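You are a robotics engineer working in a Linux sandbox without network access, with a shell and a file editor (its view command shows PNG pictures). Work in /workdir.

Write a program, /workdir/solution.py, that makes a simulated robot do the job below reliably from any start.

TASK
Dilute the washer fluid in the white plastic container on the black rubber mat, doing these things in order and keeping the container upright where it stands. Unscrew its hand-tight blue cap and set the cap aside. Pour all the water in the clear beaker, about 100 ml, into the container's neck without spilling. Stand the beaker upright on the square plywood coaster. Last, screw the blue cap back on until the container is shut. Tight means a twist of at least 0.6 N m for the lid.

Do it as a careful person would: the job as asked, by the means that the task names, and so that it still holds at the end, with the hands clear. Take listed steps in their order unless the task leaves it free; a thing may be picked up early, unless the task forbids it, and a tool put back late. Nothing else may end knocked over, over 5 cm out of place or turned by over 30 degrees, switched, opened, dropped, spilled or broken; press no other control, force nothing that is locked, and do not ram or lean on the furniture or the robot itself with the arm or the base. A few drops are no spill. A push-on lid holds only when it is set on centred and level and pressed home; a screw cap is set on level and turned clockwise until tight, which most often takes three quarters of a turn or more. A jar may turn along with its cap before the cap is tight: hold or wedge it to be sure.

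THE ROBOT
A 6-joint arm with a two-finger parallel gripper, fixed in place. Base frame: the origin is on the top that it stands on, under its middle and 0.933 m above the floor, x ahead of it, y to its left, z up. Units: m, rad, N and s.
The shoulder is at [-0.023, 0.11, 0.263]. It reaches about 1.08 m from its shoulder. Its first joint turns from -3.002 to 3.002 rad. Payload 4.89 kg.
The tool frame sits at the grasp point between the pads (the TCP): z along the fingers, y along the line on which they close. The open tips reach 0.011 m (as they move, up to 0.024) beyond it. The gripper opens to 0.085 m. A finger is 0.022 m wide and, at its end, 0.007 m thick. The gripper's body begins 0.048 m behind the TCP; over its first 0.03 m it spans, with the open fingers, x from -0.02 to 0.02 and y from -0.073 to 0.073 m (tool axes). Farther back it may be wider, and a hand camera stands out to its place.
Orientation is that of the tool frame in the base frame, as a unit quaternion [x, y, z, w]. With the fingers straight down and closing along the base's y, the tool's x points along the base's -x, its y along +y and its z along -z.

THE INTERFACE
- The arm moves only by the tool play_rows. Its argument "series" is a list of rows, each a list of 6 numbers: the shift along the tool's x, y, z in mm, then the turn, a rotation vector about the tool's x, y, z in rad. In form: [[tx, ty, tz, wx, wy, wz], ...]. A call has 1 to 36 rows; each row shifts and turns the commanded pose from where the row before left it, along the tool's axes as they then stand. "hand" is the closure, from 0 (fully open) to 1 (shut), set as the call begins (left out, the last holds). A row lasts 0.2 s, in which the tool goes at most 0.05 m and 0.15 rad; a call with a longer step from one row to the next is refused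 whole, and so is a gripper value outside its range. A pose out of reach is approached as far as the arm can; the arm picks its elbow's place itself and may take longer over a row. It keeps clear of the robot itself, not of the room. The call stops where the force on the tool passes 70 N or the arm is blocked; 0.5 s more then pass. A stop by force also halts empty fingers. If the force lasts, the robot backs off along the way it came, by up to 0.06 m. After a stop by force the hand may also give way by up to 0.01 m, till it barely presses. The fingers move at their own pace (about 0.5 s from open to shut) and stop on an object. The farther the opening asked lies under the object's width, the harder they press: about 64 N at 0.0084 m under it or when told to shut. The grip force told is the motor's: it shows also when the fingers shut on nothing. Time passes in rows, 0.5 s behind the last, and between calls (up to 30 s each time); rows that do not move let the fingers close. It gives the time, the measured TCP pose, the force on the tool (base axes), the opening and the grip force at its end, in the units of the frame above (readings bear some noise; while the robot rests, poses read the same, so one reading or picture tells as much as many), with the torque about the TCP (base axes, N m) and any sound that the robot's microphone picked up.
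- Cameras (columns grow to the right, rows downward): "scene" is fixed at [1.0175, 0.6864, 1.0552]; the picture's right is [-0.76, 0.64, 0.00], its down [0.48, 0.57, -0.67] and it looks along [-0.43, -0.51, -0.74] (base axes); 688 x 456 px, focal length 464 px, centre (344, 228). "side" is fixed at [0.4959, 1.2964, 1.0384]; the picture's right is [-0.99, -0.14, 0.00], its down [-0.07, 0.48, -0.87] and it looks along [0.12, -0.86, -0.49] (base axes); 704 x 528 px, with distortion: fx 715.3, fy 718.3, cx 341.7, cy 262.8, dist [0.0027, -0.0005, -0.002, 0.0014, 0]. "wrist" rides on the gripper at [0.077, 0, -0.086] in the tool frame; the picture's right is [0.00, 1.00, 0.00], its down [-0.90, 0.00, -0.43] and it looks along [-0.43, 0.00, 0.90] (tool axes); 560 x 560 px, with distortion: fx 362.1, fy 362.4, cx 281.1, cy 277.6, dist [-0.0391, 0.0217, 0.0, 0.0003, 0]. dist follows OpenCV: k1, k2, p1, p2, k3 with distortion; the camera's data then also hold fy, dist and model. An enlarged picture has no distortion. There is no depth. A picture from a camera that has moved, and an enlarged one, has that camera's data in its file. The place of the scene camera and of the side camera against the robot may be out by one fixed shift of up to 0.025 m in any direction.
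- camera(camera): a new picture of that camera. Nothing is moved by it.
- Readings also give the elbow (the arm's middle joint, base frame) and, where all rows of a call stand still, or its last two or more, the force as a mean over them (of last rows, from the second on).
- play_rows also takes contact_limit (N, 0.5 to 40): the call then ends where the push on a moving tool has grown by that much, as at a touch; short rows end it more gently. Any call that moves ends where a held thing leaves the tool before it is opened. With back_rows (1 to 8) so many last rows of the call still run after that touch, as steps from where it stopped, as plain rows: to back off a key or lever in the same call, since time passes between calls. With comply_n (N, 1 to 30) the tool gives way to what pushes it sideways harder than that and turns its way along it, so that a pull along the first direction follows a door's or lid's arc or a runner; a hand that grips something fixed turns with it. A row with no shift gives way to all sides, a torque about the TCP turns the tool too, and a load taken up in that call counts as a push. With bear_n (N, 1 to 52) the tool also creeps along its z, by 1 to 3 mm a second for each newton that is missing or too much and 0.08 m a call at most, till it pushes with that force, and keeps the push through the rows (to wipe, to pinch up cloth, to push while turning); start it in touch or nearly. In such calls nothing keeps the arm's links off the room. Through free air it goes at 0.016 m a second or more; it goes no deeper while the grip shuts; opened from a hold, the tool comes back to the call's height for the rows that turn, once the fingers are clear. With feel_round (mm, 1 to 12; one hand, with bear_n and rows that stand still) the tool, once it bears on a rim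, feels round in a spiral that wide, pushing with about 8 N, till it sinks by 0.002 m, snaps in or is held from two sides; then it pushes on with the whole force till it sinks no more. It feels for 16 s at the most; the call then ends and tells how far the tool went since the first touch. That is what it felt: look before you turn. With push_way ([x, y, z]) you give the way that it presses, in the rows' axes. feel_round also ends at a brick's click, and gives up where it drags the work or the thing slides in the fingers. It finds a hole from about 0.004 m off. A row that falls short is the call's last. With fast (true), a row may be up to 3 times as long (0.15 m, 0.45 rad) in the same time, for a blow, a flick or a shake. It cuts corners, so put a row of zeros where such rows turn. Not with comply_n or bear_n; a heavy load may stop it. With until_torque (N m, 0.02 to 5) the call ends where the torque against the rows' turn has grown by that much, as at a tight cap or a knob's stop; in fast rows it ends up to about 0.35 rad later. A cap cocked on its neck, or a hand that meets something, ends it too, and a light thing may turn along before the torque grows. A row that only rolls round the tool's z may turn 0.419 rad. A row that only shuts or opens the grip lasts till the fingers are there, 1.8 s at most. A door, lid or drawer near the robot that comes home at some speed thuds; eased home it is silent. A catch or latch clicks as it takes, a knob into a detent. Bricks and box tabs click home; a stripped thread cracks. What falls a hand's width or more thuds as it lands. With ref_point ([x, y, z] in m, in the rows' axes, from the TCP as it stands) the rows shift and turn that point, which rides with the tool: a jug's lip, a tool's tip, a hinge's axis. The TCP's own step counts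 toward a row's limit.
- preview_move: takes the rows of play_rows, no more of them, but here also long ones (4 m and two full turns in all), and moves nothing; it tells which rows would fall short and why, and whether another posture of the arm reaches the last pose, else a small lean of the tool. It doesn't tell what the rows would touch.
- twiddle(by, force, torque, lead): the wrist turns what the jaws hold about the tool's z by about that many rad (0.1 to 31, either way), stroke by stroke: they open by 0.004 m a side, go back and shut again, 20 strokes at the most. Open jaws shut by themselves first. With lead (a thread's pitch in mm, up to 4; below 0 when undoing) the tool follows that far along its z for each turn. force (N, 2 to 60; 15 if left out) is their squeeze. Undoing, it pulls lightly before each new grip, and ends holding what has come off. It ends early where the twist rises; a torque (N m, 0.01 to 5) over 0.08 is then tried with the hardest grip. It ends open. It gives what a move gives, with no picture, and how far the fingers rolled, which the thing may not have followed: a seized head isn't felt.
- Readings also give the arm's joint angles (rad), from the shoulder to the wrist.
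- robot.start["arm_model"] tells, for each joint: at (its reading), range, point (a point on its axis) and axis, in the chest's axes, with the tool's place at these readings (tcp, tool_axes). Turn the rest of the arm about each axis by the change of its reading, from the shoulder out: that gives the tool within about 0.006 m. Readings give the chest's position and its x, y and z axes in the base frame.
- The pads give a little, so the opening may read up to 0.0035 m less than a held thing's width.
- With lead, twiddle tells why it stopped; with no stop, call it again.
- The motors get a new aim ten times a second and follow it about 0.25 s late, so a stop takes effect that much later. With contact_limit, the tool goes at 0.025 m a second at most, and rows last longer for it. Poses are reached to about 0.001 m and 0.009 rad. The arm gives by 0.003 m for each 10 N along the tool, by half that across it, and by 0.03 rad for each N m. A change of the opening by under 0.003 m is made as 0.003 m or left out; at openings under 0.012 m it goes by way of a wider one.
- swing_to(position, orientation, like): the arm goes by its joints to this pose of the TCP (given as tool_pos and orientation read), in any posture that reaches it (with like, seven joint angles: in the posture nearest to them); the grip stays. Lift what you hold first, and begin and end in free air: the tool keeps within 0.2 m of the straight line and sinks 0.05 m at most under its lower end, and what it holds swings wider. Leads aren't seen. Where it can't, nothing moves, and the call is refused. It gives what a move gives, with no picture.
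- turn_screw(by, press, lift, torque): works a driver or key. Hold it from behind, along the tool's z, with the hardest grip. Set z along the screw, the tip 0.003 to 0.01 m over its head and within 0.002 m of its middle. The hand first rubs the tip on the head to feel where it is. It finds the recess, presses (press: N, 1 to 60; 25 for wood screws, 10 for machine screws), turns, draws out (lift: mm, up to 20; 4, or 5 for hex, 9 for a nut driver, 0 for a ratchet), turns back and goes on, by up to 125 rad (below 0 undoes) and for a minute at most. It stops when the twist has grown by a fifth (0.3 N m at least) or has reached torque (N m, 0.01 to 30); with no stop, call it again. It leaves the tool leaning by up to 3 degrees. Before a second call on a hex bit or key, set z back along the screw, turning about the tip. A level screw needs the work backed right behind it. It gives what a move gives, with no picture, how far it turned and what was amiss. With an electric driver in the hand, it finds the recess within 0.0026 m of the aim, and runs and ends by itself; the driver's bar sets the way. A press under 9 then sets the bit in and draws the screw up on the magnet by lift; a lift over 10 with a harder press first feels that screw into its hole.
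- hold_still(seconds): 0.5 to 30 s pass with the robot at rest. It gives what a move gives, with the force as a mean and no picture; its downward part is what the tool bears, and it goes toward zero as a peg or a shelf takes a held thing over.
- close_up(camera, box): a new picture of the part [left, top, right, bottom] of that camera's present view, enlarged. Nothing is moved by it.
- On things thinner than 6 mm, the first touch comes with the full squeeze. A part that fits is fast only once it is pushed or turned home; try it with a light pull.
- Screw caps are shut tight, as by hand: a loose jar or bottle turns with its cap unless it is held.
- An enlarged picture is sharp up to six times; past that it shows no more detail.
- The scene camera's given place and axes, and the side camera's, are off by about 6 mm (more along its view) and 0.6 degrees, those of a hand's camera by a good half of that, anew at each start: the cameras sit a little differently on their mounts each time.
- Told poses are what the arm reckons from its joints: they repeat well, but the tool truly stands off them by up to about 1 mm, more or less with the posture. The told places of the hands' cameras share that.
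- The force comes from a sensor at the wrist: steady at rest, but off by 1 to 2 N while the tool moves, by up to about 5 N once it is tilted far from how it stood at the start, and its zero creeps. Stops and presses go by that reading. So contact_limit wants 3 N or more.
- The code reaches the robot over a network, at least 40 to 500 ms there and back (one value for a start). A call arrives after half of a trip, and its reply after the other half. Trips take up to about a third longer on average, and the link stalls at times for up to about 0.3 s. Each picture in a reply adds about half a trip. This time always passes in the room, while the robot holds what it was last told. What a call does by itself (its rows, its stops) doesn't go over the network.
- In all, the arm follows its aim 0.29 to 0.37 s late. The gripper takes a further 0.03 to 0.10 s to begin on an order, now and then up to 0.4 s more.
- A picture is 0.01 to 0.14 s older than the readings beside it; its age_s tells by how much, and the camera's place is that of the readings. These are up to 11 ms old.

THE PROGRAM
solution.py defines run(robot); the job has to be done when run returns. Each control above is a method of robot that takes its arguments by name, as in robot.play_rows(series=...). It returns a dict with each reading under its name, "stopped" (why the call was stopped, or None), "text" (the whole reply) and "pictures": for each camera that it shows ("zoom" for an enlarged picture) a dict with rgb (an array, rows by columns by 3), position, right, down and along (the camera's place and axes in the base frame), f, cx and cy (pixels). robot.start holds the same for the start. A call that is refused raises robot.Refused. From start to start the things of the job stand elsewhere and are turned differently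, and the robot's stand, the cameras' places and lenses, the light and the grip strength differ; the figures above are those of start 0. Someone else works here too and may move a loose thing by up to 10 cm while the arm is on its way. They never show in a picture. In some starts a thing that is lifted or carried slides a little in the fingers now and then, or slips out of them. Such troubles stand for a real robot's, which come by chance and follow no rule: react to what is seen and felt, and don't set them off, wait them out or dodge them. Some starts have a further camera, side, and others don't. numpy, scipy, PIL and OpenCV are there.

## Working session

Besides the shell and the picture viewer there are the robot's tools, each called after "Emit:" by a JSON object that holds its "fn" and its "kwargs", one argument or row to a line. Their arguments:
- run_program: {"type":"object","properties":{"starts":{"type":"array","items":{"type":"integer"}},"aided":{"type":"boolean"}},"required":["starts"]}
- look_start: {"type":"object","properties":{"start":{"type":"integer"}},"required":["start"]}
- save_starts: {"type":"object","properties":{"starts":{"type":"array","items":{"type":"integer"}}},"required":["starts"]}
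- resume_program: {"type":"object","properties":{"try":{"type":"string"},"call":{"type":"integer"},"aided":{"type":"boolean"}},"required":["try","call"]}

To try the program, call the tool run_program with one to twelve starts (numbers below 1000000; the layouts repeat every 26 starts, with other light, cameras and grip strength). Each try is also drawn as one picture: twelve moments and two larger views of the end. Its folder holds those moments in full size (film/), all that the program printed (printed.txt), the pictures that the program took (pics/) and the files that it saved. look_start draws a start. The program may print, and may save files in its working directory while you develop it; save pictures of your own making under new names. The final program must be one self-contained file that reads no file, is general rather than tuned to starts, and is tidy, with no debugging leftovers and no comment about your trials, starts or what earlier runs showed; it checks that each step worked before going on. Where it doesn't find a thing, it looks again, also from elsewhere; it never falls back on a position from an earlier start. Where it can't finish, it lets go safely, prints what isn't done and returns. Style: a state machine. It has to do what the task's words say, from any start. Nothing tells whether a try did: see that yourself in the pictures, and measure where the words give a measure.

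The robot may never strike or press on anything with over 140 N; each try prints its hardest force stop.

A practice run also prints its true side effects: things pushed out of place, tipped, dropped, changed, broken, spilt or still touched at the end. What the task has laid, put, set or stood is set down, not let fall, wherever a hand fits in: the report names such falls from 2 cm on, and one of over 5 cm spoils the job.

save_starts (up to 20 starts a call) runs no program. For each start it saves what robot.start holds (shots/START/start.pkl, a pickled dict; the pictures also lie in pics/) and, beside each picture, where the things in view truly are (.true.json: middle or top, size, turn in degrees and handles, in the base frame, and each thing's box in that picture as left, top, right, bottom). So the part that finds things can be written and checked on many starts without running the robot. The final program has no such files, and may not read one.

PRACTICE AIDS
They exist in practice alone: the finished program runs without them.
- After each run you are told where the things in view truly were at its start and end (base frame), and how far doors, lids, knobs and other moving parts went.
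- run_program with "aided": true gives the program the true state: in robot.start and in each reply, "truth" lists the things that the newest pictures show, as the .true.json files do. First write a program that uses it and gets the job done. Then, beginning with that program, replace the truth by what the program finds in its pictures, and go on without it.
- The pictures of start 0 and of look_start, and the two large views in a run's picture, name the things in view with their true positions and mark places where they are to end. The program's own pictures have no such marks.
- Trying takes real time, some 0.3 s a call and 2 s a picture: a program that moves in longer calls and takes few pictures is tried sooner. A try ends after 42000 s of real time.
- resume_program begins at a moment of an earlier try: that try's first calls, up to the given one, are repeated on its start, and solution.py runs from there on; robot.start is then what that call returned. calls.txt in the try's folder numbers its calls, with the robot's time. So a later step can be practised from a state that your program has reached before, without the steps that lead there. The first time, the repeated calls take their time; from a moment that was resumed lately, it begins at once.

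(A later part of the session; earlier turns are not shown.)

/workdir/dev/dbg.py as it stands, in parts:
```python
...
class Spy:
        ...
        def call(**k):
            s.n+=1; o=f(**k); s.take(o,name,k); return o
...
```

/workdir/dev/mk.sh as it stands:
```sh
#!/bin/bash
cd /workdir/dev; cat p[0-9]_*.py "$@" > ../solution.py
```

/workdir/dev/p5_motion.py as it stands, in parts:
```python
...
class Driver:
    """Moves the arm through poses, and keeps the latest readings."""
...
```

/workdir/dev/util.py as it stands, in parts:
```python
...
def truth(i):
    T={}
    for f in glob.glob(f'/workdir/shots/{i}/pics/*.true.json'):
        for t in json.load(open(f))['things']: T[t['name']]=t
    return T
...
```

View /workdir/work/a.png

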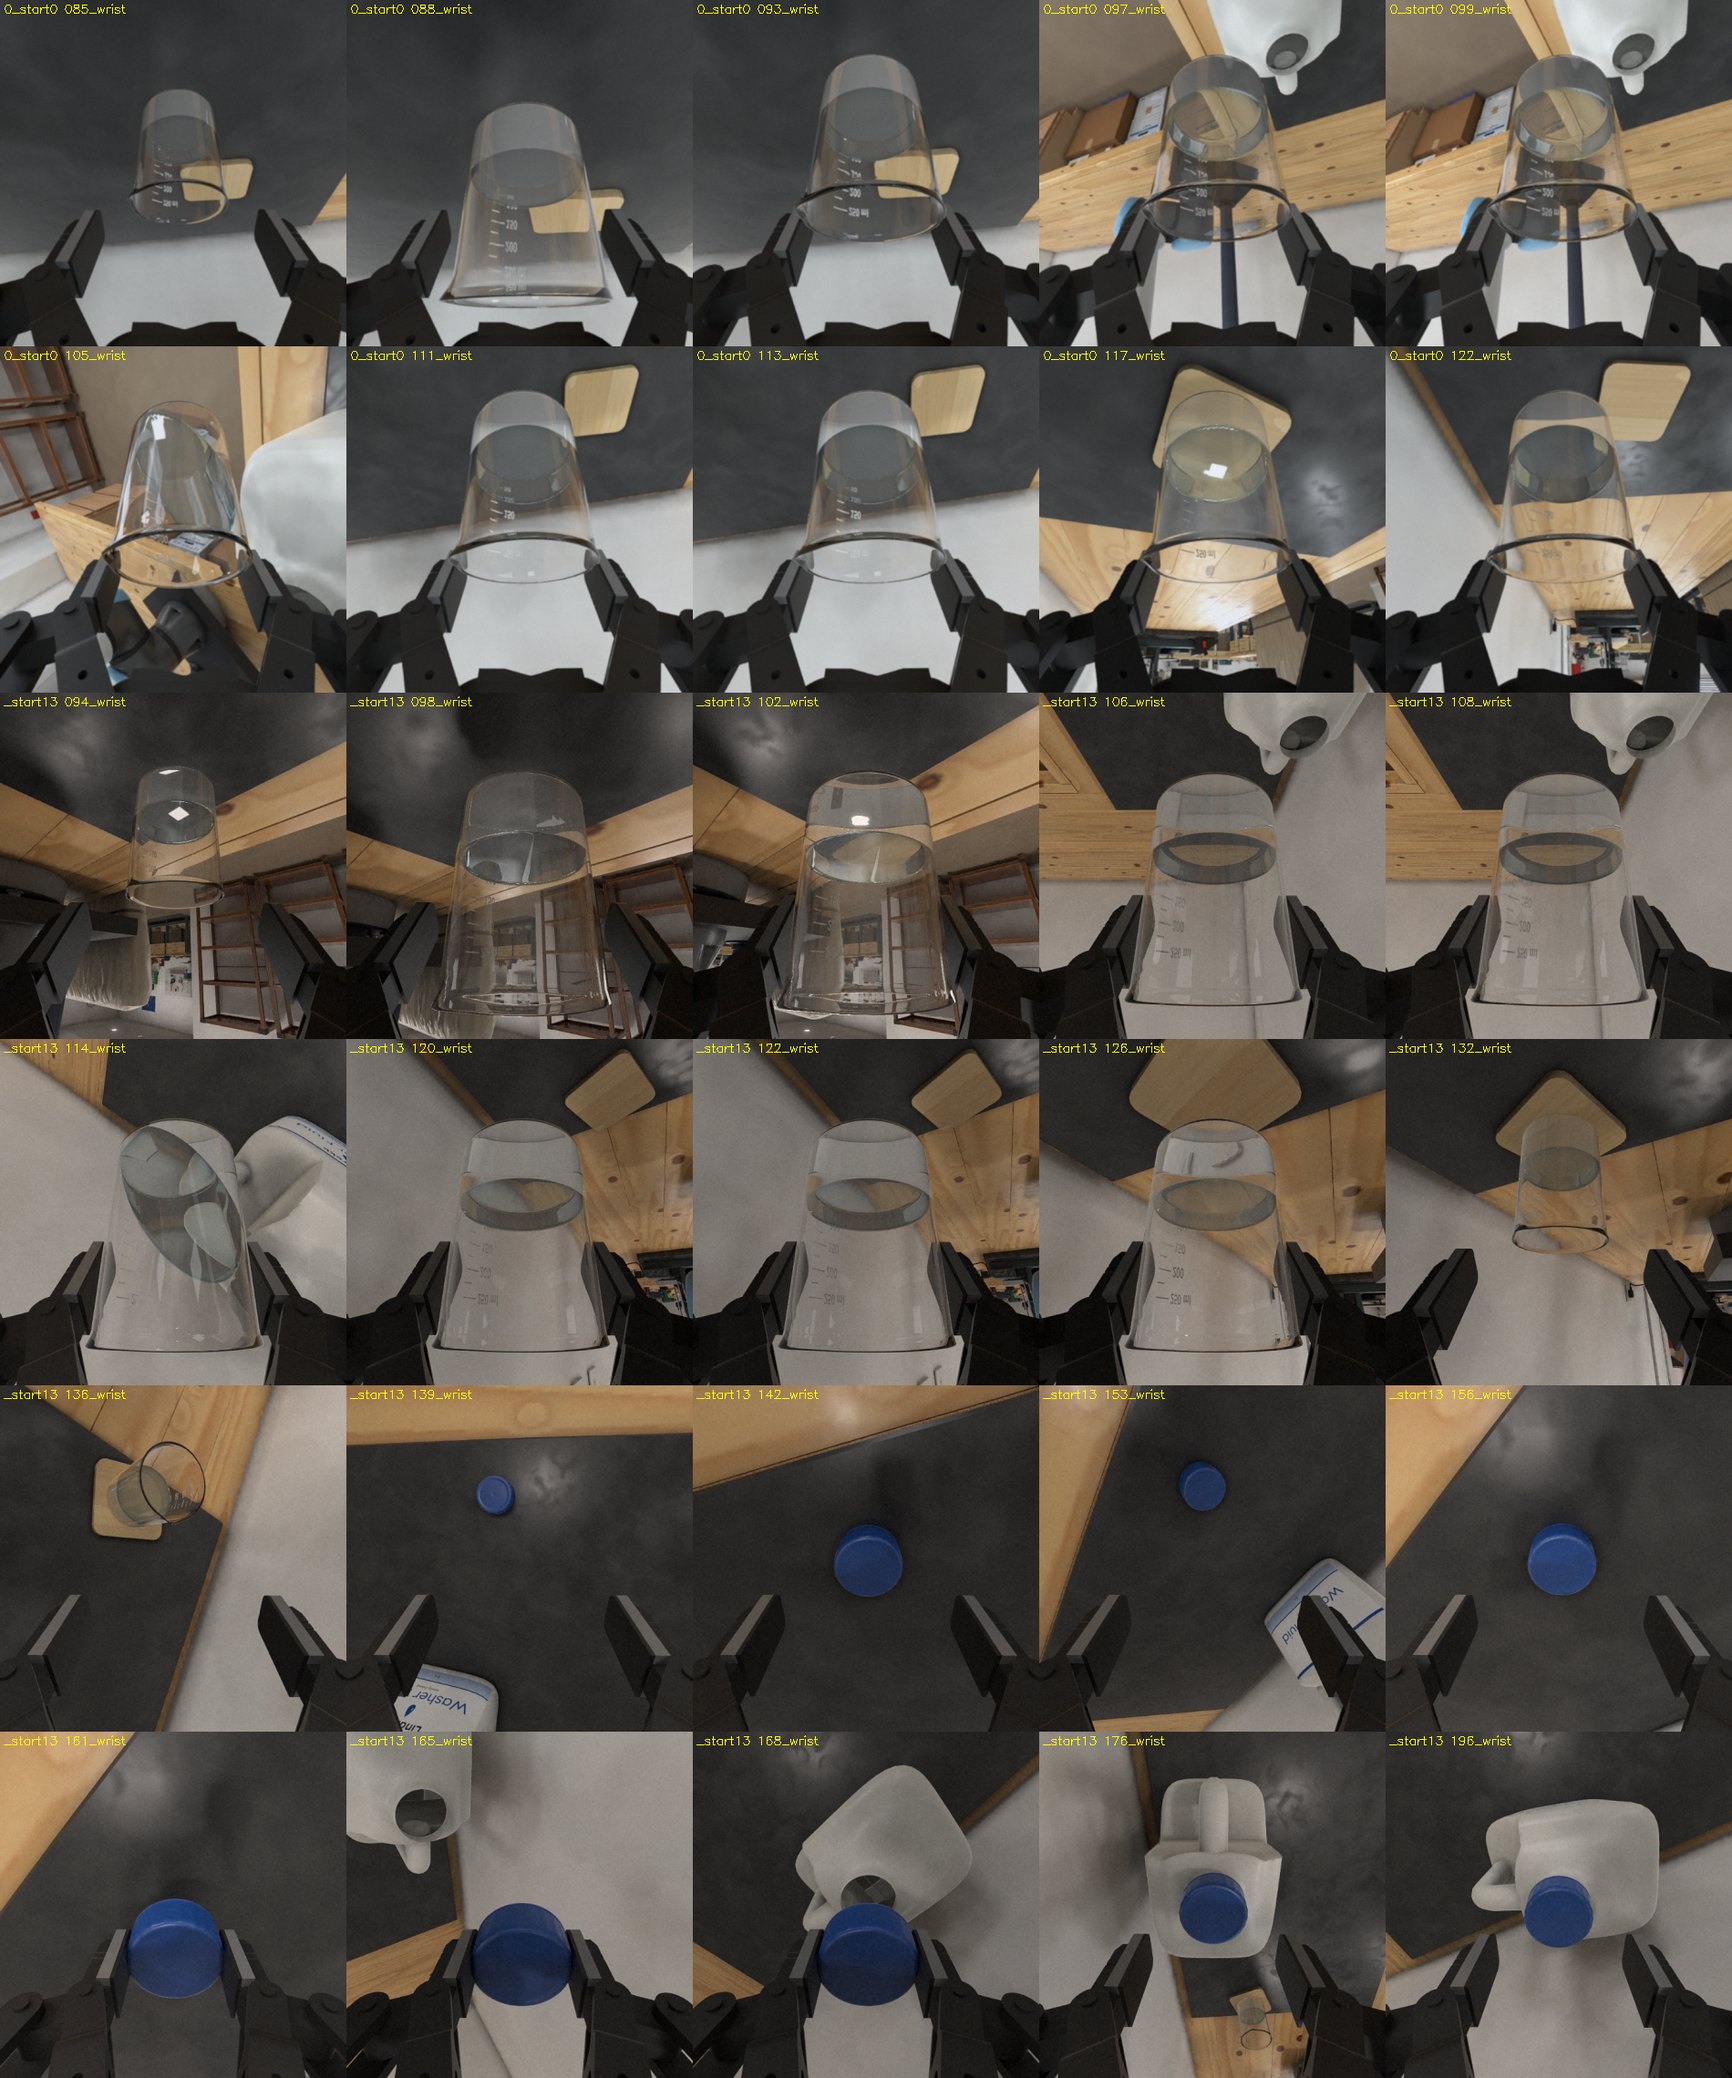

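```bash
cd /workdir/dev; sed -n 38,44p ../runs/020_start13/calls.txt | cut -c1-200; cat > x1.py <<'E'

def run(robot):
    r=Spy(robot); d=Driver(r)
    def show():
        j=r.truth['washer fluid container']; print('      jug',j['centre'],j['yaw'],j['tilt'],'lid',r.truth['lid']['yaw'],r.truth['lid']['centre'])
    show()
    for k in range(10):
        o=dict(bear_n=BEAR) if BEAR else {}
        d.call('play_rows',series=[[0,0,0,0,0,-0.02]]*5,**o); show()
BEAR=0
E
./mk.sh dbg.py x1.py
```

```text
38 82.7 s camera
39 85.9 s play_rows
40 87.9 s play_rows
41 95.7 s play_rows
42 97.5 s play_rows
43 99.1 s play_rows
44 100.7 s play_rows
```

Emit:
{"fn": "resume_program", "kwargs": {
  "try": "020_start13",
  "call": 40,
  "aided": true
}}

```text
start 13: the program ran to its end; ended at 105 s after 10 calls; force stops 0; side effects: bulk cleaner/cap is still touched; picture: runs/021_start13/film.png
truly, at the start (base frame, m): washer fluid container middle [0.792, 0.326, 0.158], turned -177.0 degrees; water beaker middle [0.418, -0.031, 0.064], turned -84.0 degrees; blank coaster middle [0.369, 0.26, 0.02], turned 110.0 degrees
truly, at the end (base frame, m): washer fluid container middle [0.792, 0.326, 0.158], turned -177.0 degrees; water beaker middle [0.418, -0.031, 0.064], turned -84.0 degrees; blank coaster middle [0.369, 0.26, 0.02], turned 110.0 degrees; lid middle [0.792, 0.326, 0.292], turned -121.0 degrees; rubber work mat middle [0.78, 0.175, 0.008], turned -90.0 degrees
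  #0 start t=88 [0.7921, 0.3261, 0.3065] F [-0.3, 0.2, 3.4] M [-0.09, -0.02, 0.07] w 0.0472 g 74.9 mean force: [-0.14, 0.1, 2.27]
      jug [0.792, 0.326, 0.158] -177.0 0 lid -177.0 [0.792, 0.326, 0.292]
  #1 play_rows t=90 [0.7921, 0.3261, 0.3066] F [-0.1, 1.1, 3.6] M [-0.12, 0.06, -1.17] w 0.0472 g 74.6 
      jug [0.792, 0.326, 0.158] -177.0 0 lid -174.0 [0.792, 0.326, 0.292]
  #2 play_rows t=91 [0.7922, 0.3262, 0.3067] F [-0.1, 0.6, 3.5] M [-0.01, 0.03, -1.01] w 0.0472 g 74.7 
      jug [0.792, 0.326, 0.158] -177.0 0 lid -168.0 [0.792, 0.326, 0.292]
  #3 play_rows t=93 [0.7922, 0.3263, 0.3068] F [0.7, 1.0, 3.6] M [-0.07, 0.08, -0.7] w 0.0472 g 73.9 
      jug [0.792, 0.326, 0.158] -177.0 0 lid -162.0 [0.792, 0.326, 0.292]
  #4 play_rows t=95 [0.7923, 0.3264, 0.3069] F [0.5, 0.3, 2.7] M [0.06, 0.07, -0.42] w 0.0472 g 73.7 
      jug [0.792, 0.326, 0.158] -177.0 0 lid -156.0 [0.792, 0.326, 0.292]
  #5 play_rows t=97 [0.7923, 0.3265, 0.3069] F [0.3, 0.7, 3.0] M [-0.04, 0.04, -0.13] w 0.0472 g 73.5 
      jug [0.792, 0.326, 0.158] -177.0 0 lid -150.0 [0.792, 0.326, 0.292]
  #6 play_rows t=98 [0.7923, 0.3265, 0.307] F [0.3, 0.3, 3.1] M [-0.01, 0.05, -0.08] w 0.0472 g 74.6 
      jug [0.792, 0.326, 0.158] -177.0 0 lid -144.0 [0.792, 0.326, 0.292]
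  #7 play_rows t=100 [0.7923, 0.3265, 0.3071] F [0.1, 0.3, 3.6] M [-0.03, 0.0, -0.07] w 0.0472 g 74.1 
      jug [0.792, 0.326, 0.158] -177.0 0 lid -138.0 [0.792, 0.326, 0.292]
  #8 play_rows t=102 [0.7922, 0.3266, 0.3071] F [0.2, 0.2, 2.8] M [0.02, 0.04, -0.06] w 0.0472 g 73.7 
      jug [0.792, 0.326, 0.158] -177.0 0 lid -133.0 [0.792, 0.326, 0.292]
  #9 play_rows t=104 [0.7922, 0.3266, 0.3072] F [-0.3, 0.3, 3.0] M [-0.04, -0.02, -0.06] w 0.0472 g 74.5 
      jug [0.792, 0.326, 0.158] -177.0 0 lid -127.0 [0.792, 0.326, 0.292]
  #10 play_rows t=105 [0.7921, 0.3267, 0.3073] F [0.1, 0.4, 3.3] M [-0.03, 0.01, -0.08] w 0.0472 g 73.8 
      jug [0.792, 0.326, 0.158] -177.0 0 lid -121.0 [0.792, 0.326, 0.292]
```

Emit:
{"fn": "resume_program", "kwargs": {
  "try": "020_start13",
  "call": 52,
  "aided": true
}}

```text
start 13: the program ran to its end; ended at 148 s after 10 calls; force stops 0; side effects: bulk cleaner was pushed out of place; bulk cleaner/cap is still touched; picture: runs/022_start13/film.png
truly, at the start (base frame, m): washer fluid container middle [0.792, 0.326, 0.158], turned -177.0 degrees; water beaker middle [0.418, -0.031, 0.064], turned -84.0 degrees; blank coaster middle [0.369, 0.26, 0.02], turned 110.0 degrees
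truly, at the end (base frame, m): washer fluid container middle [0.794, 0.325, 0.158], turned -126.0 degrees; water beaker middle [0.418, -0.031, 0.064], turned -84.0 degrees; blank coaster middle [0.369, 0.26, 0.02], turned 110.0 degrees; lid middle [0.794, 0.325, 0.295], turned -129.0 degrees; rubber work mat middle [0.78, 0.175, 0.008], turned -90.0 degrees
  #0 start t=130 [0.7931, 0.3259, 0.3096] F [-3.6, -2.1, 1.1] M [-0.01, 0.0, -0.02] w 0.0472 g 75.5 mean force: [-2.57, -1.66, 1.2]
      jug [0.793, 0.326, 0.158] -177.0 0 lid 177.0 [0.793, 0.326, 0.295]
  #1 play_rows t=132 [0.7933, 0.3258, 0.3097] F [-3.5, -0.8, 0.7] M [-0.14, -0.04, -1.25] w 0.0472 g 75.3 
      jug [0.793, 0.326, 0.158] -177.0 0 lid -180.0 [0.793, 0.326, 0.295]
  #2 play_rows t=134 [0.7938, 0.3267, 0.3099] F [0.0, 1.5, 0.4] M [-0.04, -0.04, -1.88] w 0.0472 g 75.1 
      jug [0.793, 0.326, 0.158] -172.0 0 lid -175.0 [0.793, 0.326, 0.295]
  #3 play_rows t=135 [0.7938, 0.3264, 0.3099] F [-0.4, 0.5, 0.2] M [0.0, -0.08, -1.26] w 0.0472 g 74.8 
      jug [0.793, 0.326, 0.158] -165.0 0 lid -169.0 [0.793, 0.326, 0.295]
  #4 play_rows t=137 [0.7935, 0.3263, 0.3098] F [-0.4, 1.0, 0.2] M [-0.04, 0.0, -1.36] w 0.0472 g 74.8 
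      jug [0.793, 0.326, 0.158] -160.0 0 lid -163.0 [0.793, 0.326, 0.295]
  #5 play_rows t=139 [0.7939, 0.326, 0.3096] F [-1.1, 0.5, 0.6] M [0.03, -0.1, -1.7] w 0.0472 g 74.9 
      jug [0.793, 0.325, 0.158] -155.0 0 lid -158.0 [0.793, 0.325, 0.295]
  #6 play_rows t=141 [0.7935, 0.3269, 0.3096] F [1.9, 3.3, 0.6] M [-0.03, -0.04, -1.15] w 0.0472 g 74.7 
      jug [0.793, 0.326, 0.158] -148.0 0 lid -152.0 [0.793, 0.326, 0.295]
  #7 play_rows t=142 [0.794, 0.3265, 0.3095] F [1.0, 0.7, 0.6] M [0.19, 0.11, -1.5] w 0.0472 g 75.3 
      jug [0.794, 0.326, 0.158] -143.0 0 lid -147.0 [0.794, 0.326, 0.295]
  #8 play_rows t=144 [0.7939, 0.3264, 0.3095] F [-0.2, -0.3, 0.1] M [0.0, -0.26, -1.15] w 0.0472 g 76.0 
      jug [0.794, 0.326, 0.158] -137.0 0 lid -140.0 [0.794, 0.326, 0.295]
  #9 play_rows t=146 [0.7939, 0.3261, 0.3096] F [-0.1, 0.0, 0.0] M [0.15, -0.18, -1.43] w 0.0472 g 75.3 
      jug [0.794, 0.325, 0.158] -132.0 0 lid -135.0 [0.794, 0.325, 0.295]
  #10 play_rows t=148 [0.794, 0.326, 0.3096] F [-0.4, -0.1, 0.0] M [0.1, -0.23, -1.11] w 0.0472 g 75.0 
      jug [0.794, 0.325, 0.158] -126.0 0 lid -129.0 [0.794, 0.325, 0.295]
```

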